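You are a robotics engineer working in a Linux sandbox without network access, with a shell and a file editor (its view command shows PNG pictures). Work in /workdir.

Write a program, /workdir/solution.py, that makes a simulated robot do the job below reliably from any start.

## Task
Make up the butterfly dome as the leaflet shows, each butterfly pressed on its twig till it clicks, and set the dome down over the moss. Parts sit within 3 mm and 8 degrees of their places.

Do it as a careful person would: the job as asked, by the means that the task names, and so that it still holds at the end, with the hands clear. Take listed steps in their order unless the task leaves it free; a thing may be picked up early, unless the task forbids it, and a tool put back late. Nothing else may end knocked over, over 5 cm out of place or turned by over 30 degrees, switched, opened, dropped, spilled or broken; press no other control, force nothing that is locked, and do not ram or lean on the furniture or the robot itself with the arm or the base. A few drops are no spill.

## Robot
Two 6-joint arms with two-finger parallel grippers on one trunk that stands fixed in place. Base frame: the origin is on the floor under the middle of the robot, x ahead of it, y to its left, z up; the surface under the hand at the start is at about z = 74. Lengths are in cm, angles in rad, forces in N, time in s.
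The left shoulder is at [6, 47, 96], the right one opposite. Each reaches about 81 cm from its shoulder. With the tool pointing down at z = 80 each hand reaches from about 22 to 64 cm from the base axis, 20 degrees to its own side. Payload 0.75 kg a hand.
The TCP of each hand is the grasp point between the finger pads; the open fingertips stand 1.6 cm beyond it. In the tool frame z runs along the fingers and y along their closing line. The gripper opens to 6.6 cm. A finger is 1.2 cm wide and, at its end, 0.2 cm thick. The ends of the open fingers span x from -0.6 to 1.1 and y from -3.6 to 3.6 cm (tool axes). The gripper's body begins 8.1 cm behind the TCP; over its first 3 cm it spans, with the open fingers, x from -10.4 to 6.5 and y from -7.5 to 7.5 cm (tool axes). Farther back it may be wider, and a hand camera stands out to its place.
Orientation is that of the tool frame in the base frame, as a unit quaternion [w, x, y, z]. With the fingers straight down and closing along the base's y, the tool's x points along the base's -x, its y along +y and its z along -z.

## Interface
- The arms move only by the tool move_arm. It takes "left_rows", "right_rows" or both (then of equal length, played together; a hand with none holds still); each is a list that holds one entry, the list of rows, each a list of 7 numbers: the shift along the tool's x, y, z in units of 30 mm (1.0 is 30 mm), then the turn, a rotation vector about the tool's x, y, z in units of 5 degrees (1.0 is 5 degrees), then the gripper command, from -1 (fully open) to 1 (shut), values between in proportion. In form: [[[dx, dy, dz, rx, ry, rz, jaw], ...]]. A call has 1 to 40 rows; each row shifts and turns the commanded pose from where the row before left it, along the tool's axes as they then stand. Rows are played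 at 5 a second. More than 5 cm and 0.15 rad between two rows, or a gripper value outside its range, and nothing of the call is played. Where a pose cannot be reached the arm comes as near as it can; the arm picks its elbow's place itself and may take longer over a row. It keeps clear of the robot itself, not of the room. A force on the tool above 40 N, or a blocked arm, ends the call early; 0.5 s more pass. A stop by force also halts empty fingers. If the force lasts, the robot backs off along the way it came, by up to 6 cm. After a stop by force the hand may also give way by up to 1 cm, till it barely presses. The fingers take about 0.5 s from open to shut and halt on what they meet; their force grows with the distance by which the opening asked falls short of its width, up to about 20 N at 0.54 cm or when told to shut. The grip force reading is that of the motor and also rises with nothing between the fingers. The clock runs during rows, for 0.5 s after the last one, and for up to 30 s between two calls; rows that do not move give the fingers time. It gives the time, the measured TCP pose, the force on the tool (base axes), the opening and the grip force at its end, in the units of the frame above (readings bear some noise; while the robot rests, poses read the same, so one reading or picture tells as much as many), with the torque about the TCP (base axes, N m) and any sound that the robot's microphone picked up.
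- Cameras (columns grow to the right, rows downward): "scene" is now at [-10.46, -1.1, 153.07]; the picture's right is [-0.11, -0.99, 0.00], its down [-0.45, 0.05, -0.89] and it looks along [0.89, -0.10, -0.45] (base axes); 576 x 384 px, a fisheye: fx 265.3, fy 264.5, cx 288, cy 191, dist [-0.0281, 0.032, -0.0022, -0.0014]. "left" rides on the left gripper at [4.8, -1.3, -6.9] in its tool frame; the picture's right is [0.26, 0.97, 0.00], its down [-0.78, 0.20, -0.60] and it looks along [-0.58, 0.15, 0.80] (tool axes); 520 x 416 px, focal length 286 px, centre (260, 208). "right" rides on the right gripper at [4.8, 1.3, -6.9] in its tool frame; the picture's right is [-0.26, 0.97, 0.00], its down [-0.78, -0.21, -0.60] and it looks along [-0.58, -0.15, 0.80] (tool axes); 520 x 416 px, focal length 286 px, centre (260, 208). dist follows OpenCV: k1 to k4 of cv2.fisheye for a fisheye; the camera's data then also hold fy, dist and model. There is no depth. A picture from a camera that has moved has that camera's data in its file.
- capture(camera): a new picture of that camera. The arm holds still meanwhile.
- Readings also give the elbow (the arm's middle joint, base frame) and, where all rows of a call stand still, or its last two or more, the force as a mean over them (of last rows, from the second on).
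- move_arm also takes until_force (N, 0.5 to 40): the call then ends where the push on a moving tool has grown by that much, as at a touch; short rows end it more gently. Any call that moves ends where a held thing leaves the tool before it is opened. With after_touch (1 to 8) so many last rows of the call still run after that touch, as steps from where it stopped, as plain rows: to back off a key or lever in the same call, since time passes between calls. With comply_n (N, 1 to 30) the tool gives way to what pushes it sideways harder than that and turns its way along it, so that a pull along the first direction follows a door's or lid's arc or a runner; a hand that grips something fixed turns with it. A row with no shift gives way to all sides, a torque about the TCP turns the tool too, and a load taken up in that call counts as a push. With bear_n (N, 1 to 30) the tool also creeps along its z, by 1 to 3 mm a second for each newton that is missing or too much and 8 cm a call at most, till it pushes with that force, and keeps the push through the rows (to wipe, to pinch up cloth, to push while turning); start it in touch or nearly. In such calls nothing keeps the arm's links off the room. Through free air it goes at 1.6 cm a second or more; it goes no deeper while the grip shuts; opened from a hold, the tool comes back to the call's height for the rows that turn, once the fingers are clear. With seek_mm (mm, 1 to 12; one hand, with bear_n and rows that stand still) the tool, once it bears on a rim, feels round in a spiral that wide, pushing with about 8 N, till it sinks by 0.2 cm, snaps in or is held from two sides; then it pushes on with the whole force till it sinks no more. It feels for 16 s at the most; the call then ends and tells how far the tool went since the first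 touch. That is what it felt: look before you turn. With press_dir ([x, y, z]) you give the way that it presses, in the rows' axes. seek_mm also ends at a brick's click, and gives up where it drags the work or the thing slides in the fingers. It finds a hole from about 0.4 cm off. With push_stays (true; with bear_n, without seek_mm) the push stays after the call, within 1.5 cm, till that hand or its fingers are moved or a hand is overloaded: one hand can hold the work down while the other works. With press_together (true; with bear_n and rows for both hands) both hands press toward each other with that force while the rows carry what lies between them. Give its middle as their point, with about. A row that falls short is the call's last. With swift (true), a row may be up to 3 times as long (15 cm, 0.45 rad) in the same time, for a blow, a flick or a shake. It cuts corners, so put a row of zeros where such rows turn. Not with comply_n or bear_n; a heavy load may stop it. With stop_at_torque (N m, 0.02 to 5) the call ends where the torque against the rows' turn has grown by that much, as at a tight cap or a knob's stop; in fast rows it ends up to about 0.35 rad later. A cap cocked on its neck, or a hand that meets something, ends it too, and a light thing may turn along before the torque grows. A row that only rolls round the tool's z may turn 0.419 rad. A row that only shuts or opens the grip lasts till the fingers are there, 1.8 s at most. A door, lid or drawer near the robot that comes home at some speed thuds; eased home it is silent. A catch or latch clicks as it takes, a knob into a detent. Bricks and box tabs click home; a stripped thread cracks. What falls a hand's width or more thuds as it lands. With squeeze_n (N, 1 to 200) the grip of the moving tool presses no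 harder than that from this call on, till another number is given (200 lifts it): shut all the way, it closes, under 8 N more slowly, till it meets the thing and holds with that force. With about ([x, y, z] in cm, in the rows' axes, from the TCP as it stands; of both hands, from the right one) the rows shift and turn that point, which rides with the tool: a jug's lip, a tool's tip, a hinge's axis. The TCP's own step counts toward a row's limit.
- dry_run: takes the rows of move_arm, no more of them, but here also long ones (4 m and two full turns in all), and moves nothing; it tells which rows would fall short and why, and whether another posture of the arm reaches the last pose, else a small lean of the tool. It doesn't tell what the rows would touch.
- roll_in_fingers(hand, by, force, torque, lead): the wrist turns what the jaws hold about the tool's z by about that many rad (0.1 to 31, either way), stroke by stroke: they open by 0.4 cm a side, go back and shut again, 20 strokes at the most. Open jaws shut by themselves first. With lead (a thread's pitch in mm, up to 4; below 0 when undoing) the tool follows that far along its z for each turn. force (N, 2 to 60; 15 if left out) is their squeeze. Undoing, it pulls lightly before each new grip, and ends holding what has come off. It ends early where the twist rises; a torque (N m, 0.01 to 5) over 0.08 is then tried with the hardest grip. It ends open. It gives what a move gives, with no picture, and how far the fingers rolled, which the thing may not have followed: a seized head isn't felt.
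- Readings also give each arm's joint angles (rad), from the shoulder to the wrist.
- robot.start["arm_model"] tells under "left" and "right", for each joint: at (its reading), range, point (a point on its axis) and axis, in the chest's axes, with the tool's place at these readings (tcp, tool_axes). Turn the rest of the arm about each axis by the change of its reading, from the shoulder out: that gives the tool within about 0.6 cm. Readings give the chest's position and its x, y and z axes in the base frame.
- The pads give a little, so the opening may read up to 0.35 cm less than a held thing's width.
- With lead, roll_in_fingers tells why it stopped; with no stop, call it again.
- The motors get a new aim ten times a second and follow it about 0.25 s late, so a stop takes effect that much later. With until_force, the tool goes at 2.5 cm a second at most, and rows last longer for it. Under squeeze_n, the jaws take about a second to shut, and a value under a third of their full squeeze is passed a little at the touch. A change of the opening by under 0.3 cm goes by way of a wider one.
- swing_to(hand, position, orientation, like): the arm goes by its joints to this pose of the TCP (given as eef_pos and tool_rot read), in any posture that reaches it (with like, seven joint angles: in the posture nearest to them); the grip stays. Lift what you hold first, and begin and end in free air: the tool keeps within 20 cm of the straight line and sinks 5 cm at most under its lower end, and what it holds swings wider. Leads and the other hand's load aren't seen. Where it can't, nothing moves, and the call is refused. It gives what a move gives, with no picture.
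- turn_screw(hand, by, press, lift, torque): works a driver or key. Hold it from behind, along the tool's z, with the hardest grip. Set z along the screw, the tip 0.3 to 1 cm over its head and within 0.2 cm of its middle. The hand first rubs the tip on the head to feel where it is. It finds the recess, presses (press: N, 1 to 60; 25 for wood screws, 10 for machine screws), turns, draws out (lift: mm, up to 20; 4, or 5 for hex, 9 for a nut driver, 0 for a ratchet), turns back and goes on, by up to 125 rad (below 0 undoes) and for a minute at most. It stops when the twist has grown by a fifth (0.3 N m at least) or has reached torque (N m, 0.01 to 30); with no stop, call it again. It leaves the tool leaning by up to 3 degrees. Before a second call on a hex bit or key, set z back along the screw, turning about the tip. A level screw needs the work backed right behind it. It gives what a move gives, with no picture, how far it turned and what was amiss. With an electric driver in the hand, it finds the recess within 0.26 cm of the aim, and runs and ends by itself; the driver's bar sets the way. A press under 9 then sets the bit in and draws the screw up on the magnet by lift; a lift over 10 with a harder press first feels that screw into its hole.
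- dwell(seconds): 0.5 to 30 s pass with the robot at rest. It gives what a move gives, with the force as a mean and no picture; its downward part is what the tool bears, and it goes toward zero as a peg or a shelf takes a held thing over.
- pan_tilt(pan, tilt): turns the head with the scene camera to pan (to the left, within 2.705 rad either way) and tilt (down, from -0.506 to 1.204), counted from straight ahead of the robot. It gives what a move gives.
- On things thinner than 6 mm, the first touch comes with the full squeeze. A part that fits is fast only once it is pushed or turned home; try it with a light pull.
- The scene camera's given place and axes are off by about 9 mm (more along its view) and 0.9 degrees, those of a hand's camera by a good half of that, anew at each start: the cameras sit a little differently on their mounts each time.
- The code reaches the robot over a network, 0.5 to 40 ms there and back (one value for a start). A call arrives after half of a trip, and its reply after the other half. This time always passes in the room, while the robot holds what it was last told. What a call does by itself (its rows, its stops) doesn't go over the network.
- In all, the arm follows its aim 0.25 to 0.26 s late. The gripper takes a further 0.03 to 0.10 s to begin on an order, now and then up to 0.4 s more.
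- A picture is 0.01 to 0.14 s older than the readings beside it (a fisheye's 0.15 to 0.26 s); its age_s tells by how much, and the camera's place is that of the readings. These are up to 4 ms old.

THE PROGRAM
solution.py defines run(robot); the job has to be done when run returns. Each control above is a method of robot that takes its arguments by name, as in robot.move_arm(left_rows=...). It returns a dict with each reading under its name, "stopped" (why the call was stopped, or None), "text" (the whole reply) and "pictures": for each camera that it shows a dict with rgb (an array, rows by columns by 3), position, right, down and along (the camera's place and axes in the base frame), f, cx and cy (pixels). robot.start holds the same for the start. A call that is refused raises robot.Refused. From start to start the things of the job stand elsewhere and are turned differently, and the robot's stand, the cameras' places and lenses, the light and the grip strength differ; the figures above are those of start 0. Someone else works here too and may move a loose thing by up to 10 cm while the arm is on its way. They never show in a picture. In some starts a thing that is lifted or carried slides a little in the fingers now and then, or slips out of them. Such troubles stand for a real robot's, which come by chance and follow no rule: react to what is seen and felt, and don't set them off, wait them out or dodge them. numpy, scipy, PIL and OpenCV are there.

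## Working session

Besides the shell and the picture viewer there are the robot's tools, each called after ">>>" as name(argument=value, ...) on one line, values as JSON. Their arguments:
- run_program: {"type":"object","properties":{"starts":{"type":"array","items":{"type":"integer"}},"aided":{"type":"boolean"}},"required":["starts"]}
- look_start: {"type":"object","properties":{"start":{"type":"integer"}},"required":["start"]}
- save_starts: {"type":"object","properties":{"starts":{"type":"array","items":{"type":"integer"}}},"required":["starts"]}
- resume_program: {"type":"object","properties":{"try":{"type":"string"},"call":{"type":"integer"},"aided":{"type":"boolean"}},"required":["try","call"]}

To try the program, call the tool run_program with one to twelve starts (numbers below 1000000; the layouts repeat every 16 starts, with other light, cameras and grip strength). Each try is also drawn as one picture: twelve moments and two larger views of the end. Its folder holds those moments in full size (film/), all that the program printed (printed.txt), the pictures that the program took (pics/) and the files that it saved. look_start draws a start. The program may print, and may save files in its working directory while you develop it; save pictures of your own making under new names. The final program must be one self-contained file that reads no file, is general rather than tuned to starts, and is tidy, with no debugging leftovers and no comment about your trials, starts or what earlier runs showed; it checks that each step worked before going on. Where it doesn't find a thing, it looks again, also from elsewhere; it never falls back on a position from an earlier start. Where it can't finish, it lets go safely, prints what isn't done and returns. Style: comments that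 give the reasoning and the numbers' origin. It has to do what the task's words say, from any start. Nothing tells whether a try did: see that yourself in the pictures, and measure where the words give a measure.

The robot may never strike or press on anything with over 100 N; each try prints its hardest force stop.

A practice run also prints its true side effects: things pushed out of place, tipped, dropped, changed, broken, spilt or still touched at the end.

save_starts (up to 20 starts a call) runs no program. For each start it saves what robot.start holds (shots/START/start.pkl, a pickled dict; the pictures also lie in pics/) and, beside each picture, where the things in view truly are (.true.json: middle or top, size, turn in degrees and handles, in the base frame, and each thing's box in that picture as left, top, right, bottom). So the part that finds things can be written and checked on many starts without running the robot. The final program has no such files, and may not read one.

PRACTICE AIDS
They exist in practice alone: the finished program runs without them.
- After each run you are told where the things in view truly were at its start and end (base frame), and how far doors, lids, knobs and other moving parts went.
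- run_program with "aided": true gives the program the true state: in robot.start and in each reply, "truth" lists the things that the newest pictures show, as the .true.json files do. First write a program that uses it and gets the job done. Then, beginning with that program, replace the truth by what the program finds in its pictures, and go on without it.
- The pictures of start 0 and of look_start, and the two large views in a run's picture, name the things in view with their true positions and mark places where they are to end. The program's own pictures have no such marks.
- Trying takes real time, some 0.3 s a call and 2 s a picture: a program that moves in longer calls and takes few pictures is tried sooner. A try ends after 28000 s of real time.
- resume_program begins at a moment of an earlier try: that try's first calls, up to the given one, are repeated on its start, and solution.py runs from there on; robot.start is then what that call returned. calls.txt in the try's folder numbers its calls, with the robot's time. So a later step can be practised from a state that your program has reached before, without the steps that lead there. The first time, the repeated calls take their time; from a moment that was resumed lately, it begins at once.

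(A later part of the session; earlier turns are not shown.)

```bash
cd /workdir && cat src/a_head.py src/b1_kit.py src/i_job.py
```

```text
"""Make up the butterfly dome as its leaflet shows.

Leaflet: (2) the crystal into the rear hole, the toadstools into the middle and the front one;
(3) the long twigs into the rear pair of holes, the short ones into the front pair; (4) yellow
and pink onto the short twigs; (5) blue and orange onto the long ones, all heads to the rear;
(6) the dome over the moss.

The arms are read a centimetre and some degrees wrong, and the pegs need a millimetre. So each arm
is first calibrated on the base, and each part is then placed by eye: its outline and that of its
place are fitted in the same pictures, one by the carrying hand and one, from the side, by the other.

Lengths are in cm and angles in rad. A pose is a 4 x 4 matrix, in the base frame unless said otherwise.
"""
import collections
import contextlib
import itertools

import cv2
import numpy as np
from scipy.optimize import least_squares
from scipy.spatial import ConvexHull
from scipy.spatial.transform import Rotation

DEG = np.pi / 180
UP = np.array([0.0, 0.0, 1.0])


class Failed(Exception):
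    """A step did not work; the message says how."""


class Unreachable(Failed):
    """A hand can't get to where it would have to be, and has not moved."""


# ---------------------------------------------------------------- poses

def rot(vector):
    return Rotation.from_rotvec(vector).as_matrix()


def rotvec(matrix):
    return Rotation.from_matrix(matrix).as_rotvec()


def about(axis, angle):
    """Rotation matrices about coordinate axis 0, 1 or 2, for one angle or an array of them."""
    cos, sin = np.cos(angle), np.sin(angle)
    i, j = (axis + 1) % 3, (axis + 2) % 3
    matrix = np.zeros(np.shape(angle) + (3, 3))
    matrix[..., axis, axis] = 1
    matrix[..., i, i], matrix[..., i, j], matrix[..., j, i], matrix[..., j, j] = cos, -sin, sin, cos
    return matrix


def make_pose(position, rotation=np.eye(3)):
    position = np.asarray(position, float)
    pose = np.zeros(np.broadcast_shapes(position.shape[:-1], rotation.shape[:-2]) + (4, 4))
    pose[..., :3, :3], pose[..., :3, 3], pose[..., 3, 3] = rotation, position, 1
    return pose


def shifted(pose, shift):
    return make_pose(shift) @ pose


def turned(pose, rotation, pivot):
    return make_pose(pivot - rotation @ pivot, rotation) @ pose


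def apply(pose, points):
    """Rows of points, carried by one pose or by each of a stack of poses."""
    points = np.asarray(points, float)
    if points.ndim == 1:
        return pose[..., :3, :3] @ points + pose[..., :3, 3]
    return points @ np.swapaxes(pose[..., :3, :3], -1, -2) + pose[..., None, :3, 3]


def length(vectors):
    return np.sqrt(np.sum(np.square(vectors), axis=-1))


def unit(vectors):
    return vectors / np.maximum(length(vectors), 1e-9)[..., None]


def wrap(angle, period=2 * np.pi):
    return (angle + period / 2) % period - period / 2


def lean_of(pose):
    """The angle between a pose's z and the vertical."""
    return np.arccos(np.clip(pose[..., 2, 2], -1, 1))


def swing(a, b):
    """The shortest rotation that takes unit vector a to b."""
    axis = np.cross(a, b)
    if length(axis) < 1e-6:
        axis = np.cross(a, np.eye(3)[np.argmin(np.abs(a))])
    return rot(unit(axis) * np.arccos(np.clip(a @ b, -1, 1)))


def aligned(pose, other):
    """A pose, brought onto the other's origin and z axis with the least turn."""
    return make_pose(other[:3, 3], swing(pose[:3, 2], other[:3, 2]) @ pose[:3, :3])


def yaw_of(pose):
    """The heading of a pose's x, once the pose is set upright."""
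    x = swing(pose[:3, 2], UP) @ pose[:3, 0]
    return np.arctan2(x[1], x[0])


inverse = np.linalg.inv



def block(radius, bottom, top, half=(0, 0), at=(0, 0)):
    """What the hands keep out of: an upright cylinder or, with `half` its half sides, a rounded box."""
    return np.array([*at, (bottom + top) / 2, *half, (top - bottom) / 2, radius])


def block_gap(shape, points):
    """How far points, given in the block's frame, lie outside it (negative: inside)."""
    beyond = np.abs(points - shape[:3]) - shape[3:6]
    side = length(np.maximum(beyond[..., :2], 0)) - shape[6]
    return np.where((side > 0) & (beyond[..., 2] > 0), np.hypot(side, beyond[..., 2]), np.maximum(side, beyond[..., 2]))


def block_solid(shape):
    turns = (np.arange(16) + 0.5) * np.pi / 8
    round_ = np.stack([np.cos(turns), np.sin(turns)], axis=1)
    return Solid("", [shape[:3] + [x, y, z] for x, y in round_ * shape[6] + np.sign(round_) * shape[3:5]
                      for z in (-shape[5], shape[5])])


# ---------------------------------------------------------------- the kit
# Its sizes were measured by fitting outlines to close pictures. A part's origin is the middle
# of its foot and its z points up. The base's origin is the middle of the moss's top, x to the rear.

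TABLE_Z = 74.0  # given with the task
BOARD, TABLE, PLINTH = -2.4, -3.5, -0.8  # their tops, from the top of the moss
BOARD_AT, BOARD_HALF = np.array([-1.0, 0.0]), np.array([16.0, 33.0])
HOLES = {"rear": (5.0, 0), "middle": (-0.2, 0), "front": (-4.7, 0), "rear left": (2.5, 3.1),
         "rear right": (2.5, -3.1), "front left": (-2.1, 3.4), "front right": (-2.1, -3.4)}
PEG, PIN, SOCKET = 1.2, 0.8, 0.7  # the length of a peg and of a twig's pin, and how deep that goes into a butterfly


class Kind:
    """A sort of thing: its looks, its bulk, where it is gripped and how it can rest.

    `grips` holds (x, y, z, width, headings, liking), with the tool's headings that put the pads on good faces.
    `steady` are the ways to set it down, and `tumbled` the other ways it may come to rest; each is (lean, spin),
    for spun about its z and then leant about y. All these angles are degrees.
    """

    def __init__(self, name, colour, solids, blocks, grips=(), steady=((0, 0),), tumbled=(), symmetry=0):
        self.name, self.colour, self.solids, self.blocks, self.grips = name, colour, solids, blocks, grips
        self.rests = [about(1, lean * DEG) @ about(2, spin * DEG) for lean, spin in (*steady, *tumbled)]
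        self.steady = self.rests[:len(steady)]
        self.symmetry = symmetry  # the turn after which it looks the same, 0 if it is round
        self.corners = np.concatenate([solid.corners for solid in solids])
        self.height = self.corners[:, 2].max()
        self.patch = np.concatenate([solid.corners for solid in solids if solid.colour == colour])
        self.mark = (self.patch.min(0) + self.patch.max(0)) / 2  # the middle of its main colour


ALL_ROUND = range(0, 360, 10)


def twig(name, height):
    top = height - PIN
    solids = [lathe("bark", [(0.4, 0), (0.4, PEG)]), lathe("bark", [(0.655, PEG), (0.655, top)]),
              lathe("brass", [(0.32, top), (0.32, height - 0.18), (0.18, height)])]
    # Held low, it swings less in the fingers, and the hand's camera has its foot in view.
    grips = [(0, 0, top - down, 1.3, ALL_ROUND, 0.82 + 0.08 * down) for down in (0.9, 1.8, 3.2) if top - down > 3]
    return Kind(name, "bark", solids, [block(0.66, 0, height)], grips, [(90, 0)], [(0, 0)])


def end_for_end(kind):
    """The pose, in a twig's own frame, that swaps its peg and its pin."""
    return make_pose((kind.height - PIN + PEG) * UP, about(1, np.pi))


def butterfly(colour):
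    """The head points along x. The wings are egg-shaped plates, 0.36 thick, that rise by 0.24 rad."""
    turn = np.arange(24) * np.pi / 12
    solids = [lathe("black", [(0.72, 0), (0.72, 0.98)]),
              Solid("black", [(x, r * np.cos(a), 1.42 + r * np.sin(a))
                              for x, r in ((-1.05, 0.1), (0.3, 0.23), (1.0, 0.13)) for a in turn[::3]])]
    for middle, long, wide, heading, egg in (((0.587, 1.157), 1.027, 0.667, 0.87, 0),
                                             ((-0.694, 0.832), 0.754, 0.623, 2.424, 0.27)):
        edge = np.stack([long * np.cos(turn), wide * np.sin(turn) * (1 + egg * np.cos(turn))], axis=1)
        edge = edge @ about(2, heading)[:2, :2].T + middle
        solids += [Solid(colour, [(x, side * (y - 0.043 * face), 1.065 + 0.244 * y + 0.175 * face)
                                  for x, y in edge for face in (-1, 1)]) for side in (-1, 1)]
    # From a fore wing to the opposite hind wing the grip passes over the socket, so a push doesn't tip it.
    grips = [(0.13, -0.2 * side, 1.3, 4.1, (33 * side, -147 * side), 1) for side in (-1, 1)]
    # To set a fallen one up again: by the two wings that point up, or by the socket.
    grips += [(0.9, 0, 1.5, 4.15, (0, 180), 0.5), (-0.75, 0, 1.45, 3.2, (0, 180), 0.5), (0, 0, 0, 1.45, (0, 180), 0.5)]
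    grips += [(0, 1.15 * side, 1.35, 2.85, (90, -90), 0.5) for side in (-1, 1)]
    blocks = [block(0.72, 0, 1), block(0.6, 0.9, 1.8, (0.85, 1.45), (0.05, 0))]
    tumbled = (55, 0), (55, 180), (50, 105), (50, -105), (180, 0)
    return Kind(colour + " butterfly", colour, solids, blocks, grips, tumbled=tumbled, symmetry=360)


BASE = Kind("base", "moss",
            [lathe("moss", [(6.555, PLINTH), (6.555, -0.02)], 96)]
            + [lathe("hole", [(0.615, -0.015), (0.615, -0.005)], at=hole) for hole in HOLES.values()],
            [block(7.85, TABLE, PLINTH), block(6.6, TABLE, 0)])
CRYSTAL = Kind("crystal", "purple",
               [lathe("purple", [(0.4, 0), (0.4, PEG)]), lathe("purple", [(0.79, PEG), (0.925, 4.06), (0, 5.4)], 6)],
               [block(0.93, 0, 5.4)],
               [(0, 0, 3.2, 1.6, range(0, 360, 60), 1), (0, 0, 3.2, 1.8, range(30, 360, 60), 0.6),
                (0, 0, 3.2, 1.7, range(15, 360, 30), 0.5)],  # across its flats, across its edges, and in between
               [(0, 0), (87, 30)], symmetry=60)
TOADSTOOL = Kind("toadstool", "red",
                 [lathe("cream", [(0.4, 0), (0.4, 1.28)]), lathe("cream", [(0.68, 1.28), (0.51, 2.57)]),
                  lathe("red", [(1.13, 2.57), (1.2, 2.77), (1.22, 3.3), (1.04, 3.7), (0.77, 4.0), (0.25, 4.27)])],
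                 [block(0.68, 0, 2.5), block(1.22, 2.5, 3.7), block(0.9, 3.7, 4.2)],
                 [(0, 0, 3.0, 2.4, ALL_ROUND, 1), (0, 0, 3.4, 2.4, ALL_ROUND, 0.6)],
                 [(0, 0), (75, 0)], [(94, 0), (135, 0), (180, 0)])
LONG_TWIG, SHORT_TWIG = twig("long twig", 9.4), twig("short twig", 6.0)
YELLOW, PINK, BLUE, ORANGE = (butterfly(colour) for colour in ("yellow", "pink", "blue", "orange"))
# Of the dome only the brass shows well: the band round its rim, and its knob.
DOME = Kind("dome", "brass",
            [lathe("band", [(7.1, 0), (7.1, 0.4)], 96), lathe("brass", [(1.97, 13.77), (1.97, 13.94), (0.67, 14.17)]),
             lathe("brass", [(0.67, 13.9), (0.67, 14.75)]),
             lathe("brass", [(1.1, 14.75), (1.385, 15.05), (1.385, 16.2), (1.1, 16.5)])],
            [block(7.1, 0, 11.5), block(6.4, 11.5, 13), block(4.5, 13, 14), block(1.4, 14, 16.5)],
            [(0, 0, 15.6, 2.8, ALL_ROUND, 1)])
# The band shows only from the side, not through the glass or from over 45 degrees: as if this cone hid it.
GLASS = lathe("", [(6.5, 0.6), (10.5, 3.6)])
# In the base's frame: the two racks and four studs, the cleats round the base, the board and the table.
HOLDERS = [block(0.3, BOARD, -1.1, (11.7, 1.2), (-1.5, 16)), block(0.3, BOARD, -1.1, (9, 1.2), (-2, 25))]
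HOLDERS += [block(0.7, BOARD, -1.4, at=(x, y)) for x in (-12, -4.5) for y in (-15, -23.5)]
CLEATS = block(1, BOARD, -1.6, (8.2, 8.2))
GROUND = [block(0.1, -50, BOARD, BOARD_HALF, BOARD_AT), block(200, -50, TABLE)]
# Behind the board the leaflet leans back, 27 high; beside the board are baskets, 10 high.
SURROUNDINGS = [block(1, -50, 7, (10, 60), (31, 0)), block(1, -50, 24, (10, 60), (35, 0)),
                block(1, -50, 6, (12, 12), (18, 51)), block(1, -50, 6, (12, 12), (18, -51))]


class Thing:
    def __init__(self, kind, pose):
        self.kind, self.pose = kind, pose

    @property
    def mark(self):
        return apply(self.pose, self.kind.mark)


# ---------------------------------------------------------------- the job

def leaflet():
    """The seats in the leaflet's order; within a step the far ones first, so that no hand reaches over a part."""
    pegs = {hole: Seat(f"{kind.name} in the {hole} hole", kind, make_pose([*HOLES[hole], -PEG]), step,
                       depth=PEG + 0.1, push=1.2)  # the brass ring round a hole stands 0.1 proud
            for step, kind, hole in ((2, CRYSTAL, "rear"), (2, TOADSTOOL, "middle"), (2, TOADSTOOL, "front"),
                                     (3, LONG_TWIG, "rear right"), (3, SHORT_TWIG, "front right"),
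                                     (3, LONG_TWIG, "rear left"), (3, SHORT_TWIG, "front left"))}
    pins = [Seat(f"{kind.name} on the {hole} twig", kind, make_pose((pegs[hole].kind.height - SOCKET) * UP), step,
                 pegs[hole], depth=SOCKET, push=3)
            for step, kind, hole in ((4, YELLOW, "front left"), (4, PINK, "front right"),
                                     (5, BLUE, "rear left"), (5, ORANGE, "rear right"))]
    # The dome's rim has to clear the highest butterflies, 10 over the plinth.
    dome = Seat("dome over the moss", DOME, make_pose(PLINTH * UP), 6, depth=-PLINTH, clear=10.2, push=0.6)
    return [*pegs.values(), *pins, dome]


class Job(Hands):
    """Works through the leaflet, and takes up again what goes wrong."""

    def __init__(self, robot):
        super().__init__(robot)
        self.seats = leaflet()
        self.surveyed = False
        self.hints = []  # where missing things were last

    def open_seats(self):
        return [seat for seat in self.seats if not seat.thing]

    def loose(self, kind):
        seated = [seat.thing for seat in self.seats]
        return [thing for thing in self.things if thing.kind is kind and thing not in seated]

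    def forget(self, thing):
        self.things.remove(thing)
        self.hints.append(np.r_[thing.mark[:2], self.base.pose[2, 3] + BOARD + thing.kind.mark[2]])

    def take_stock(self, seats):
        """Make sure of the dome, the one tall thing in the arms' way, and find what is missing for these seats."""
        if not self.surveyed:
            for arm in self.arms:
                self.park(arm)
            self.find_base()
            views = self.survey(self.arms, FAR_STOPS)
            self.search(views)
            self.hunt([])
            self.survey(self.arms[::-1], NEAR_STOPS, views)
            self.surveyed = True
        for dome in self.loose(DOME):
            with contextlib.suppress(Unreachable):
                view = self.look(self.nearest_arms(dome.mark)[0], dome.mark, 33, 55 * DEG, 0, without=[dome])
                if not self.refit([view], dome, np.array([1e-3] * 3 + [0.2, 0.2, 0.02])):
                    self.forget(dome)
        if self.hints or not all(self.loose(seat.kind) for seat in seats):
            self.hunt(self.hints)
            self.hints = []

    def choose(self, seats):
        """The move for the first of these seats that has a good one, or else the best there is."""
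        moves = []
        for seat in seats:
            moves += [self.plan(thing, seat) for thing in self.loose(seat.kind)]
            if any(move.merit > 0.05 for move in moves):
                break
        # A part that has fallen on the base goes first: it may lie in its twin's way.
        best = max(moves, key=lambda move: move.merit * (1 + 9 * (length(move.thing.mark - self.base.mark) < 8)),
                   default=None)
        if not best or best.merit <= 0:
            for thing in {move.thing for move in moves}:  # a second look may show it otherwise
                self.forget(thing)
            raise Failed(f"the {seats[0].kind.name} can't be {'gripped' if best else 'found'}")
        return best

    def deliver(self, arm, seat):
        """Take the held part to its seat; after a mishap that leaves it in the fingers, once more."""
        for last in (False, True):
            try:
                arm.load.pose = arm.pose @ arm.grip
                if not self.in_mouth(arm.load, seat):
                    self.lift(arm)
                    self.measure_grip(arm, [self.snap(arm)])
                    self.bring(arm, seat)
                return self.insert(arm, seat) if seat.depth else self.set_down(arm, seat)
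            except Failed:
                if self.has_clicked(seat):
                    return
                if last or not arm.holds:
                    raise

    def let_go(self, arm):
        """Empty a hand after a failure; what it still holds is first set down on a free spot."""
        with contextlib.suppress(Failed):
            self.park(self.other(arm))
        for rests in (None, None, [(arm.pose @ arm.grip)[:3, :3]]) if arm.holds else ():
            with contextlib.suppress(Failed):
                self.lift(arm)
                seat = max(self.stopovers(arm.load, rests), key=lambda seat: self.approach(arm, seat)[0], default=None)
                if seat and arm.holds:
                    self.bring(arm, seat)
                    self.set_down(arm, seat)
                    break
        for _ in range(3):
            with contextlib.suppress(Failed):
                return self.release(arm)

    def carry_out(self, move):
        arm, thing, seat = move.arm, move.thing, move.seat
        taken_at, self.heard = thing.pose @ move.hold, ""
        try:
            self.grasp(arm, thing, move.hold, move.width)
            self.deliver(arm, seat)
            seat.pressings += 1
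            self.release(arm)
        except Failed:
            self.spoiled.append(taken_at)
            self.let_go(arm)
            self.forget(thing)
            raise
        if not self.check(thing, seat):
            self.forget(thing)

    def claim(self, seats):
        """Count a seat done whose part is seen in it. Pressed home twice, a part is as well in as it will go."""
        for seat in seats:
            for thing in self.loose(seat.kind):
                placed = self.sits(thing, seat) or (seat.pressings > 1 and self.in_mouth(thing, seat))
                if placed and (seat.clicked or not seat.holder):
                    seat.thing = thing
                    return True
        return False

    def clear_hands(self):
        for arm in self.arms * 2:  # one arm may have to wait till the other is out of its way
            with contextlib.suppress(Failed):
                self.park(arm)

    def advance(self):
        seats = [seat for seat in self.open_seats() if seat.step == self.open_seats()[0].step]
        self.take_stock(seats)
        if not self.claim(seats):
            self.carry_out(self.choose(seats))
            self.claim(seats)


def run(robot):
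    job = Job(robot)
    fruitless = 0  # rounds since a seat was last done; a stopover or a dropped part costs one or two
    while job.open_seats() and fruitless < 10:
        before = len(job.open_seats())
        try:
            job.advance()
        except Failed as trouble:
            print(f"Trouble: {trouble}.")
            job.clear_hands()
        fruitless = 0 if len(job.open_seats()) < before else fruitless + 1
    job.clear_hands()
    for seat in job.seats:
        if not seat.thing:
            print(f"Not done: {seat.name}.")
        elif not job.sits(seat.thing, seat):
            print(f"Pressed home, but not seen to sit exactly: {seat.name}.")
```

```bash
cd /workdir && cat src/b0_solid.py src/c_vision.py src/d_arm.py
```

```text
# ---------------------------------------------------------------- shapes

class Solid:
    """A convex piece of a thing, of one colour."""

    def __init__(self, colour, corners):
        self.colour = colour
        self.corners = np.array(corners, float)
        self.planes = np.unique(ConvexHull(self.corners).equations.round(4), axis=0)
        self.middle = (self.corners.min(0) + self.corners.max(0)) / 2
        self.radius = length(self.corners - self.middle).max()

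    def hides(self, eye, points):
        """Which points lie in or behind this solid, seen from the eye."""
        hidden = length(np.cross(unit(points - eye), self.middle - eye)) < self.radius
        if hidden.any():
            start = self.planes[:, :3] @ eye + self.planes[:, 3]
            rate = (points[hidden] - eye) @ self.planes[:, :3].T + 1e-12
            crossing = -start / rate
            enter = np.max(np.where(rate < 0, crossing, 0), axis=1)
            leave = np.min(np.where(rate > 0, crossing, 1), axis=1)
            hidden[hidden] = enter < np.minimum(leave, 1)
        return hidden


def lathe(colour, profile, sides=24, at=(0, 0)):
    """A solid of revolution about z from (radius, height) pairs."""
    angles = np.arange(sides) * 2 * np.pi / sides
    return Solid(colour, [(at[0] + r * np.cos(a), at[1] + r * np.sin(a), z) for r, z in profile for a in angles])


# ---------------------------------------------------------------- pictures

# Pictures are balanced so that the board has this colour; the hues below hold after that.
BOARD_RGB = np.array([0.62, 0.68, 0.74])
# Per colour: the middle and half width of its hue (degrees), its saturation and its brightness.
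COLOURS = {
    "red": (1, 11, (0.42, 2), (0.08, 9)),
    "orange": (22, 8, (0.52, 2), (0.26, 9)),
    "yellow": (51, 9, (0.48, 2), (0.2, 9)),
    "blue": (220, 16, (0.40, 2), (0.1, 9)),
    "pink": (331, 19, (0.20, 2), (0.2, 9)),
    "purple": (268, 26, (0.27, 2), (0.08, 9)),
    "moss": (88, 22, (0.33, 2), (0.05, 9)),
    "brass": (39, 12, (0.47, 2), (0.08, 9)),
    "band": (42, 22, (0.20, 2), (0.05, 0.52)),
    "bark": (27, 17, (0.30, 2), (0.04, 0.46)),
    "cream": (35, 180, (-1, 0.24), (0.24, 9)),
    "black": (0, 999, (-1, 0.36), (-1, 0.30)),
}


class View:
    """A picture with its camera's pose (x right, y down, z along)."""

    def __init__(self, picture, pose, blockers=()):
        self.rgb = np.asarray(picture["rgb"], np.float32)
        self.pose = pose
        self.blockers = list(blockers)  # (pose, solids) of the fingers that were in front of it
        self.focal = np.array([picture["f"], picture.get("fy", picture["f"])])
        self.centre = np.array([picture["cx"], picture["cy"]]) - 0.5
        self.dist = picture.get("dist")
        self.size = np.array(self.rgb.shape[1::-1])
        self.balance(255 * BOARD_RGB)

    def balance(self, board_rgb):
        self.image = cv2.GaussianBlur(self.rgb * (BOARD_RGB / board_rgb).astype(np.float32), (0, 0), 0.7)
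        self.masks = {}

    def mask(self, colour):
        """How well each pixel has this colour, from 0 to 1."""
        if colour == "hole":
            return 1 - self.mask("moss")
        if colour not in self.masks:
            middle, half, saturations, values = COLOURS[colour]
            hue, saturation, value = cv2.split(cv2.cvtColor(self.image, cv2.COLOR_RGB2HSV))
            saturation *= value / (value + 0.01)  # in the dark, grain alone looks like colour
            margins = [(half - np.abs(wrap(hue - middle, 360))) / 4,
                       (saturation - saturations[0]) / 0.1, (saturations[1] - saturation) / 0.1,
                       (value - values[0]) / 0.04, (values[1] - value) / 0.1]
            if colour == "cream":  # pale like the board, but not bluish
                margins.append((self.image[..., 0] / (self.image[..., 2] + 1e-3) - 0.93) / 0.06)
            self.masks[colour] = np.clip(np.minimum.reduce(margins) + 0.5, 0, 1).astype(np.float32)
        return self.masks[colour]

    def project(self, points):
        local = apply(inverse(self.pose), points)
        flat = local[..., :2] / np.maximum(local[..., 2:], 0.5)
        if self.dist is not None:
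            radius = np.maximum(length(flat), 1e-9)[..., None]
            flat = flat / radius * self._fisheye(np.arctan(radius))
        return flat * self.focal + self.centre

    def _fisheye(self, angle):
        return angle * np.polyval([*self.dist[::-1], 1], angle ** 2)

    def ray(self, pixels):
        flat = (np.asarray(pixels, float) - self.centre) / self.focal
        if self.dist is not None:
            radius, angles = np.maximum(length(flat), 1e-9)[..., None], np.linspace(0, 1.45, 300)
            flat = flat / radius * np.tan(np.interp(radius, self._fisheye(angles), angles))
        return unit(np.concatenate([flat, np.ones_like(flat[..., :1])], -1)) @ self.pose[:3, :3].T

    def at_height(self, pixels, z):
        ray = self.ray(pixels)
        return self.pose[:3, 3] + ray * (z - self.pose[2, 3]) / np.minimum(ray[..., 2:], -1e-3)

    def frames(self, pixels, margin=3):
        return np.all((pixels >= margin) & (pixels <= self.size - 1 - margin), axis=-1)

    def sees(self, points, blockers=()):
        """Which of the points are in the picture, and behind neither the fingers nor the blockers."""
        seen = self.frames(self.project(points))
        for pose, solids in self.blockers + list(blockers):
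            back = inverse(pose)
            eye, local = apply(back, self.pose[:3, 3]), apply(back, points)
            for solid in solids:
                seen &= ~solid.hides(eye, local)
        return seen

    def patches(self, colour):
        """Where a colour is: without thin fringes, and with gaps like a butterfly's body bridged."""
        mask = cv2.morphologyEx((self.mask(colour) > 0.5).astype(np.uint8), cv2.MORPH_OPEN, np.ones((3, 3), np.uint8))
        return cv2.morphologyEx(mask, cv2.MORPH_CLOSE, np.ones((7, 7), np.uint8))

    def blobs(self, colour):
        """(middle, area) of each patch of a colour."""
        _, _, stats, middles = cv2.connectedComponentsWithStats(self.patches(colour))
        return list(zip(middles[1:], stats[1:, cv2.CC_STAT_AREA]))


def sample(image, pixels):
    pixels = np.asarray(pixels, np.float32)
    if pixels.ndim == 2:
        batches = [sample(image, pixels[None, k:k + 30000])[0] for k in range(0, len(pixels), 30000)]  # OpenCV's limit
        return np.concatenate(batches) if batches else np.zeros((0,) + image.shape[2:])
    return cv2.remap(image, pixels[..., 0], pixels[..., 1], cv2.INTER_LINEAR, borderMode=cv2.BORDER_REPLICATE)


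def outline(view, solids, pose, blockers=()):
    """The visible outline of a thing: points in its own frame, outward normals in the picture, colours."""
    rims = []
    for solid in solids:
        pixels = view.project(apply(pose, solid.corners))
        ring = cv2.convexHull(pixels.astype(np.float32), returnPoints=False)[:, 0]
        ring = np.append(ring, ring[0])
        sides = np.diff(pixels[ring], axis=0)
        normals = unit(sides[:, ::-1] * [1, -1])
        run = np.append(0, np.cumsum(length(sides)))
        steps = np.arange(1, run[-1], np.clip(run[-1] / 250, 2, 3.5))
        side = np.searchsorted(run, steps) - 1
        share = ((steps - run[side]) / np.diff(run)[side])[:, None]
        points = solid.corners[ring[side]] * (1 - share) + solid.corners[ring[side + 1]] * share
        framed = view.frames(view.project(apply(pose, points)))
        rims.append((points[framed], normals[side[framed]], normals, np.sum(normals * pixels[ring[:-1]], axis=1)))
    points, normals = (np.concatenate([rim[k] for rim in rims]) for k in (0, 1))
    owner = np.repeat(np.arange(len(solids)), [len(rim[0]) for rim in rims])
    colours = np.array([solid.colour for solid in solids])[owner]
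    pixels, keep = view.project(apply(pose, points)), view.sees(apply(pose, points), blockers)
    eye = apply(inverse(pose), view.pose[:3, 3])
    for index, (solid, (_, _, sides, offsets)) in enumerate(zip(solids, rims)):
        # Over another solid of the thing there is an edge only in front of it and in another colour.
        over = (owner != index) & (np.max(pixels @ sides.T - offsets, axis=1) < 1)
        keep[over] &= (colours[over] != solid.colour) & ~solid.hides(eye, points[over])
    return points[keep], normals[keep], colours[keep]


def find_edges(view, pixels, normals, colours, reach):
    """Along each normal, where its colour ends: the offset in pixels and how clear the edge is (0 to 1)."""
    offsets = np.arange(-reach - 4, reach + 4.1, 0.5)
    lines = pixels[:, None] + offsets[:, None] * normals[:, None]
    inside = np.zeros(lines.shape[:2])
    for colour in set(colours):
        inside[colours == colour] = sample(view.mask(colour), lines[colours == colour])
    # The colour tells which edge it is (1 to 3 pixels to either side); the gradient, where exactly.
    mean = cv2.blur(inside, (5, 1))
    drop = np.clip(mean[:, 3:-11] - mean[:, 11:-3], 0, 1)
    profile = sample(view.image, lines)
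    slope = length(profile[:, 8:-6] - profile[:, 6:-8])
    # Grey on grey has no colour to tell by; there a step in brightness counts, for less.
    grey = np.isin(colours, ("cream", "black"))
    drop[grey] = np.maximum(drop, np.minimum(4 * slope / (length(profile[:, 7:-7]) + 0.15), 0.4))[grey]
    offsets = offsets[7:-7]
    merit = drop * np.sqrt(slope) / (1 + (offsets / (reach + 1)) ** 2)
    peak = (slope[:, 1:-1] >= slope[:, :-2]) & (slope[:, 1:-1] >= slope[:, 2:])
    best = np.argmax(merit[:, 1:-1] * peak, axis=1) + 1
    row = np.arange(len(best))
    before, top, after = slope[row, best - 1], slope[row, best], slope[row, best + 1]
    fraction = np.clip((after - before) / np.maximum(2 * (2 * top - before - after), 1e-9), -0.5, 0.5)
    clear = np.clip(drop[row, best] / 0.35 - 0.6, 0, 1) * peak[row, best - 1]
    return offsets[best] + 0.5 * fraction, clear


class Fit:
    """The pose at which a thing's outline lies on the edges in some views.

    `spread` is how far the guess may be off: turns about, then shifts along, the axes of `frame`
    (by default the base's axes at the thing's origin). `reaches` are the search widths in pixels,
    one for each round. `shares` tells for each view how much of the outline found its edge;
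    `evidence` is the number of outline points that did, less those that didn't.
    """

    def __init__(self, views, solids, guess, spread, blockers=(), frame=None, reaches=(12, 8, 5, 3, 2, 2)):
        frame = make_pose(guess[:3, 3]) if frame is None else frame
        prior = np.diag(1 / np.square(spread))
        state, self.pose = np.zeros(6), guess
        for reach in reaches:
            pivot = apply(frame, state[3:])
            found = [self._edges(view, solids, blockers, reach, pivot, frame[:3, :3]) for view in views]
            slopes, gaps, clear = (np.concatenate(column) for column in zip(*found))
            step, noise = np.zeros(6), 0.5 + 0.4 * reach  # neighbouring edges err alike, so trust them little
            for width in (2 * reach, reach, 0.5 * reach, 0.3 * reach):
                weight = clear / (1 + ((gaps - slopes @ step) / (width + 0.4)) ** 2) ** 2 / noise ** 2
                self.information = slopes.T @ (slopes * weight[:, None])
                step = np.linalg.solve(self.information + prior, slopes.T @ (weight * gaps) - prior @ state)
            state += step
            self.pose = frame @ make_pose(state[3:], rot(state[:3])) @ inverse(frame) @ guess
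        self.hits = np.array([np.sum((c > 0.3) & (np.abs(g - s @ step) < 1.3)) for s, g, c in found])
        self.counts = np.array([len(gaps) for _, gaps, _ in found])
        self.shares = self.hits / np.maximum(self.counts, 12)
        self.share = self.hits.sum() / max(self.counts.sum(), 12)
        self.evidence = np.sum(2 * self.hits - self.counts)

    def _edges(self, view, solids, blockers, reach, pivot, axes):
        """Per outline point: how it moves along its normal with the pose, its gap to the edge, its weight."""
        points, normals, colours = outline(view, solids, self.pose, blockers)
        if not len(points):
            return np.zeros((0, 6)), np.zeros(0), np.zeros(0)
        points = apply(self.pose, points)
        pixels = view.project(points)
        slope = np.stack([np.sum((view.project(points + 1e-3 * axis) - pixels) * normals, axis=1) / 1e-3
                          for axis in np.eye(3)], axis=1)
        slopes = np.hstack([np.cross(points - pivot, slope) @ axes, slope @ axes])
        return (slopes, *find_edges(view, pixels, normals, colours, reach))



# ---------------------------------------------------------------- the arms

# From the robot's arm model: the upper arm runs 30 up and 6 ahead, the TCP is 20 beyond the wrist.
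UPPER_ARM, CRANK, FOREARM, HAND = np.hypot(30, 6), np.arctan2(6, 30), 30.0, 20.0
# Joint ranges, with room for the readings' errors; only the shoulder's is used in full, for it limits the reach.
# The wrist works bent, up or down, clear of its singularity.
LOWEST = np.array([-2.0, -1.2, 0.5, -2.6, 0.17, -2.9])
HIGHEST = np.array([2.0, 1.22, 2.8, 2.6, 2.08, 2.9])
# A joint ends behind its command by its sag, plus its friction against the way it went (both as
# measured in free moves; the shoulder's hold with the hand 54 out, and grow with that lever).
SAG = np.array([0, -0.019, -0.007, 0, 0, 0])
FRICTION = np.array([0.0022, 0.012, 0.007, 0.004, 0.0035, 0.004])
# A finger's sections, from its tip on: tool z, from x, to x, and its two faces' y beyond half the opening.
FINGER = np.array([(1.6, -0.13, 0.87, 0, 0.16), (-3.0, -1.62, 1.88, 0.39, 2.03),
                   (-4.4, -2.1, 3.1, 0.5, 2.6), (-7.5, -2.6, 3.1, 0.7, 3.2)])
PAD = np.array([0.35, 0, 0.7])  # the middle of the pads, in the tool's frame
OPEN = 6.6


def finger_solids(opening, grown=0.0):
    return [Solid("black", [(x, side * (opening / 2 + y), z + grown) for z, x0, x1, y0, y1 in FINGER[k:k + 2]
                            for x in (x0 - grown, x1 + grown) for y in (y0 - grown, y1 + grown)])
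            for k in range(3) for side in (1, -1)]


def hand_balls(opening, camera):
    """Balls (x, y, z, radius) that hold the hand; those of its body have 0.5 to spare."""
    balls = [(*(camera + [0.65, 0, -0.95]), 2.1), (-9, 0, -11.5, 3.6), (-5, 0, -12, 3.4)]
    balls += [(0, y, -10.2, 3.1) for y in (-5.4, -2.7, 0, 2.7, 5.4)] + [(0, 0, z, 4.2) for z in (-13, -17, -21)]
    for z in (1.38, 0.8, 0.1, -0.7, -1.7, -2.9, -4.4, -5.9, -7.4):
        x0, x1, y0, y1 = (np.interp(-z, -FINGER[:, 0], column) for column in FINGER.T[1:])
        radius = max((y1 - y0) / 2, 0.22)
        balls += [(x, side * (opening + y0 + y1) / 2, z, radius)
                  for x in (x0 + 0.8 * radius, x1 - 0.8 * radius) for side in (1, -1)]
    return np.array(balls)


def camera_pose(picture):
    axes = np.array([picture["right"], picture["down"], picture["along"]]).T
    return make_pose(picture["position"], Rotation.from_matrix(axes).as_matrix())


class Arm:
    """One arm. Its `joints` and `pose` are the true ones, as far as its calibration knows them."""

    def __init__(self, call, start, side):
        self.call, self.side, self.sign = call, side, 1 if side == "left" else -1
        self.given_shoulder = np.array([6.0, 47 * self.sign, 96])
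        # Out of the other's way, 35 over the table, with its own half of the board in view.
        self.parked = np.array([-0.4 * self.sign, -0.15, 1.55, 0, 1.8, 0])
        self.read(start)
        self.given_mount = inverse(self.reading) @ camera_pose(start["pictures"][side])
        self.errors = np.zeros(15)
        self.aim, self.jaw, self.on_track = self.reading, OPEN, False
        self.wish, self.sense, self.trim = self.motors, np.zeros(6), np.zeros(6)
        self.board_rgb = 255 * BOARD_RGB
        self.load, self.grip, self.width = None, None, 0  # the thing held, its pose in the tool's frame, its width

    def read(self, reply):
        turn = Rotation.from_quat(np.roll(reply[self.side + "_tool_rot"], -1)).as_matrix()
        self.reading = make_pose(reply[self.side + "_eef_pos"], turn)
        self.bent_up = reply[self.side + "_joint angles"][5] < 0
        self.opening = reply[self.side + "_grip_width"]

    @property
    def motors(self):
        return joints_for(self.reading, self.given_shoulder, self.bent_up)  # finer than the angles as read

    @property
    def shoulder(self):
        return self.given_shoulder + self.errors[12:15]

    @property
    def mount(self):
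        return make_pose(self.given_mount[:3, 3] + self.errors[9:12], self.given_mount[:3, :3] @ rot(self.errors[6:9]))

    @property
    def joints(self):
        return self.motors + self.errors[:6]

    @property
    def pose(self):
        return self.pose_at(self.joints)

    @property
    def holds(self):
        return self.load is not None and self.opening > 0.25

    def pose_at(self, joints):
        return links(joints, self.shoulder)[1]

    def solve(self, poses, bent_up=None):
        return joints_for(poses, self.shoulder, bent_up)

    def balls(self, joints, opening=None):
        """Middles and radii of balls that hold the arm: as it is, load and all, or empty and opened so far."""
        elbow, tool = links(joints, self.shoulder)
        hand = hand_balls(max(self.opening, self.jaw) if opening is None else opening, self.given_mount[:3, 3])
        if opening is None and self.load:
            hand = np.vstack([hand, load_balls(self.load.kind, self.grip)])
        wrist = apply(tool, [0, 0, -HAND])
        forearm = np.stack([elbow + share * (wrist - elbow) for share in np.arange(0, 1, 0.17)], axis=-2)
        return np.concatenate([forearm, apply(tool, hand[:, :3])], axis=-2), np.r_[[4.5] * 6, hand[:, 3]]

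    def play(self, aims, **options):
        """Command these poses, a row each. The robot rounds rows, so they are rounded here and summed alike."""
        for first in range(0, len(aims), 40):
            rows = []
            for aim in aims[first:first + 40]:
                joints = joints_for(aim, self.given_shoulder)
                joints[1] = min(joints[1], HIGHEST[1])
                step = inverse(self.aim) @ links(joints, self.given_shoulder)[1]
                shift, turn = step[:3, 3], rotvec(step[:3, :3])
                excess = max(1, length(shift) / 4.8, length(turn) / 0.145)  # what a row can't take goes into the next
                shift, turn = (shift / excess).round(2), (turn / excess).round(3)
                self.aim = self.aim @ make_pose(shift, rot(turn))
                rows.append(np.r_[shift / 3, turn / (5 * DEG), 1 - 2 * self.jaw / OPEN].tolist())
            reply = self.call("move_arm", **{self.side + "_rows": [rows]}, **options)
            # No push here leaves the hand as much as 8 behind its command.
            if reply["stopped"] or "out of reach" in reply["text"] or length(self.aim[:3, 3] - self.reading[:3, 3]) > 8:
                self.lose_track()
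                raise Failed(f"the {self.side} arm was stopped: {reply['stopped'] or 'it fell short'}")

    def lose_track(self):
        """After a stop the commanded pose is known only roughly."""
        self.aim, self.wish, self.trim, self.on_track = self.reading, self.joints, np.zeros(6), False

    def regain_track(self):
        """Rows are relative, but a swing is absolute: one to where the hand is makes the command known."""
        turn = np.roll(Rotation.from_matrix(self.aim[:3, :3]).as_quat(), 1)
        self.call("swing_to", hand=self.side, position=self.aim[:3, 3].tolist(), orientation=turn.tolist())
        self.on_track = True

    def follow(self, way, rest=0):
        """Go through these joint angles, each joint commanded ahead by what friction takes from it."""
        aims = []
        for joints in way:
            self.sense = np.clip(self.sense + 4 * (joints - self.wish) / FRICTION, -1, 1)
            self.wish = joints
            lead = SAG + self.sense * FRICTION
            lead[1] *= length(apply(self.pose_at(joints), [0, 0, -10])[:2] - self.shoulder[:2]) / 54
            aims.append(links(joints - self.errors[:6] + lead + self.trim, self.given_shoulder)[1])
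        self.play(aims + aims[-1:] * rest)

    def glide(self, goal, step=0.15):
        """Go straight to a pose, `step` a row, and learn from the miss how to aim the next glide."""
        self.wish, start = self.joints, self.pose
        shift, turn = goal[:3, 3] - start[:3, 3], rotvec(goal[:3, :3] @ start[:3, :3].T)
        shares = np.linspace(0, 1, 3 + int(max(length(shift), 15 * length(turn)) / step))[1:, None]
        way = self.solve(make_pose(start[:3, 3] + shares * shift, rot(shares * turn) @ start[:3, :3]), self.bent_up)
        if slack(way).min() < min(-0.11, slack(self.wish)) or length((self.pose_at(way[-1]) - goal)[:3, 3]) > 0.5:
            raise Unreachable(f"the {self.side} arm doesn't reach that far")
        self.follow(way)
        self.trim = np.clip(self.trim + 0.35 * (self.wish - self.joints), -0.03, 0.03)

    def take_up(self):
        """If the shoulder last went up, take up its friction, so that it starts down together with the elbow."""
        if self.sense[1] < 0.8:
            self.sense[1], self.wish[1] = 1, self.joints[1]
            self.follow([self.wish], rest=1)

    def nudge(self, shift):
        """Shift the command as it stands. No joint's lead changes, so the hand goes straightest."""
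        self.play([shifted(self.aim, share * shift) for share in (1 / 3, 2 / 3, 1)])

    def relax(self):
        """Command the joints to where they are, so that they push no more."""
        self.wish, self.sense = self.joints, np.zeros(6)
        self.follow([self.wish], rest=1)

    def set_jaw(self, opening, **options):
        self.jaw = opening
        self.play([self.aim] * 5, **options)


def links(joints, shoulder):
    """The elbow's place and the tool's pose, for one set of joint angles or a stack of them."""
    waist, lift, elbow, roll, pitch, spin = np.moveaxis(joints, -1, 0)
    upper, fore = about(2, waist) @ about(1, lift + CRANK), about(2, waist) @ about(1, lift + elbow)
    tool = fore @ about(2, roll) @ about(1, pitch) @ about(2, spin)
    bend = shoulder + UPPER_ARM * upper[..., 2]
    return bend, make_pose(bend + FOREARM * fore[..., 2] + HAND * tool[..., 2], tool)


def joints_for(poses, shoulder, bent_up=None):
    """The joint angles for poses. Out of reach the elbow comes out all but straight, which is out of its range.

    Unless told which way, the wrist bends down, and up only where the forearm would else roll over 2 rad.
    """
    x, y, z = np.moveaxis(apply(poses, [0, 0, -HAND]) - shoulder, -1, 0)
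    cosine = (x * x + y * y + z * z - UPPER_ARM ** 2 - FOREARM ** 2) / (2 * UPPER_ARM * FOREARM)
    bend = np.arccos(np.clip(cosine, -1, 0.992))
    slope = np.arctan2(np.hypot(x, y), z) - np.arctan2(FOREARM * np.sin(bend), UPPER_ARM + FOREARM * np.cos(bend))
    waist = np.arctan2(y, x)
    hand = np.swapaxes(about(2, waist) @ about(1, slope + bend), -1, -2) @ poses[..., :3, :3]
    roll, spin = np.arctan2(hand[..., 1, 2], hand[..., 0, 2]), np.arctan2(hand[..., 2, 1], -hand[..., 2, 0])
    up = np.abs(roll) > 2 if bent_up is None else bent_up
    pitch = np.arccos(np.clip(hand[..., 2, 2], -1, 1)) * (1 - 2 * up)
    return np.stack([waist, slope - CRANK, bend + CRANK, wrap(roll + np.pi * up), pitch, wrap(spin + np.pi * up)], -1)


def slack(joints):
    """How far the joints are from the nearest end of a range (negative: beyond it)."""
    joints = np.where(np.arange(6) == 4, np.abs(joints), joints)
    return np.min(np.minimum(joints - LOWEST, HIGHEST - joints), axis=-1)


def tool_turn(heading, tilt):
    """Fingers down, then tilted ahead toward the heading; they close level, with the camera beneath them."""
    return about(2, heading) @ about(1, np.pi - np.asarray(tilt))


def load_balls(kind, grip):
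    """Balls that hold a carried thing, in the tool's frame."""
    balls = []
    for shape in kind.blocks:
        radius = length(shape[3:5]) + shape[6]
        size = min(radius, 1.0)
        turns = np.linspace(0, 2 * np.pi, 1 + int(4 * (radius - size)), endpoint=False)
        for z in shape[2] + np.linspace(-1, 1, 1 + int(shape[5])) * max(shape[5] - 0.7 * size, 0):
            balls += [(*apply(grip, [(radius - size) * np.cos(a), (radius - size) * np.sin(a), z]), size) for a in turns]
    return np.array(balls)
```

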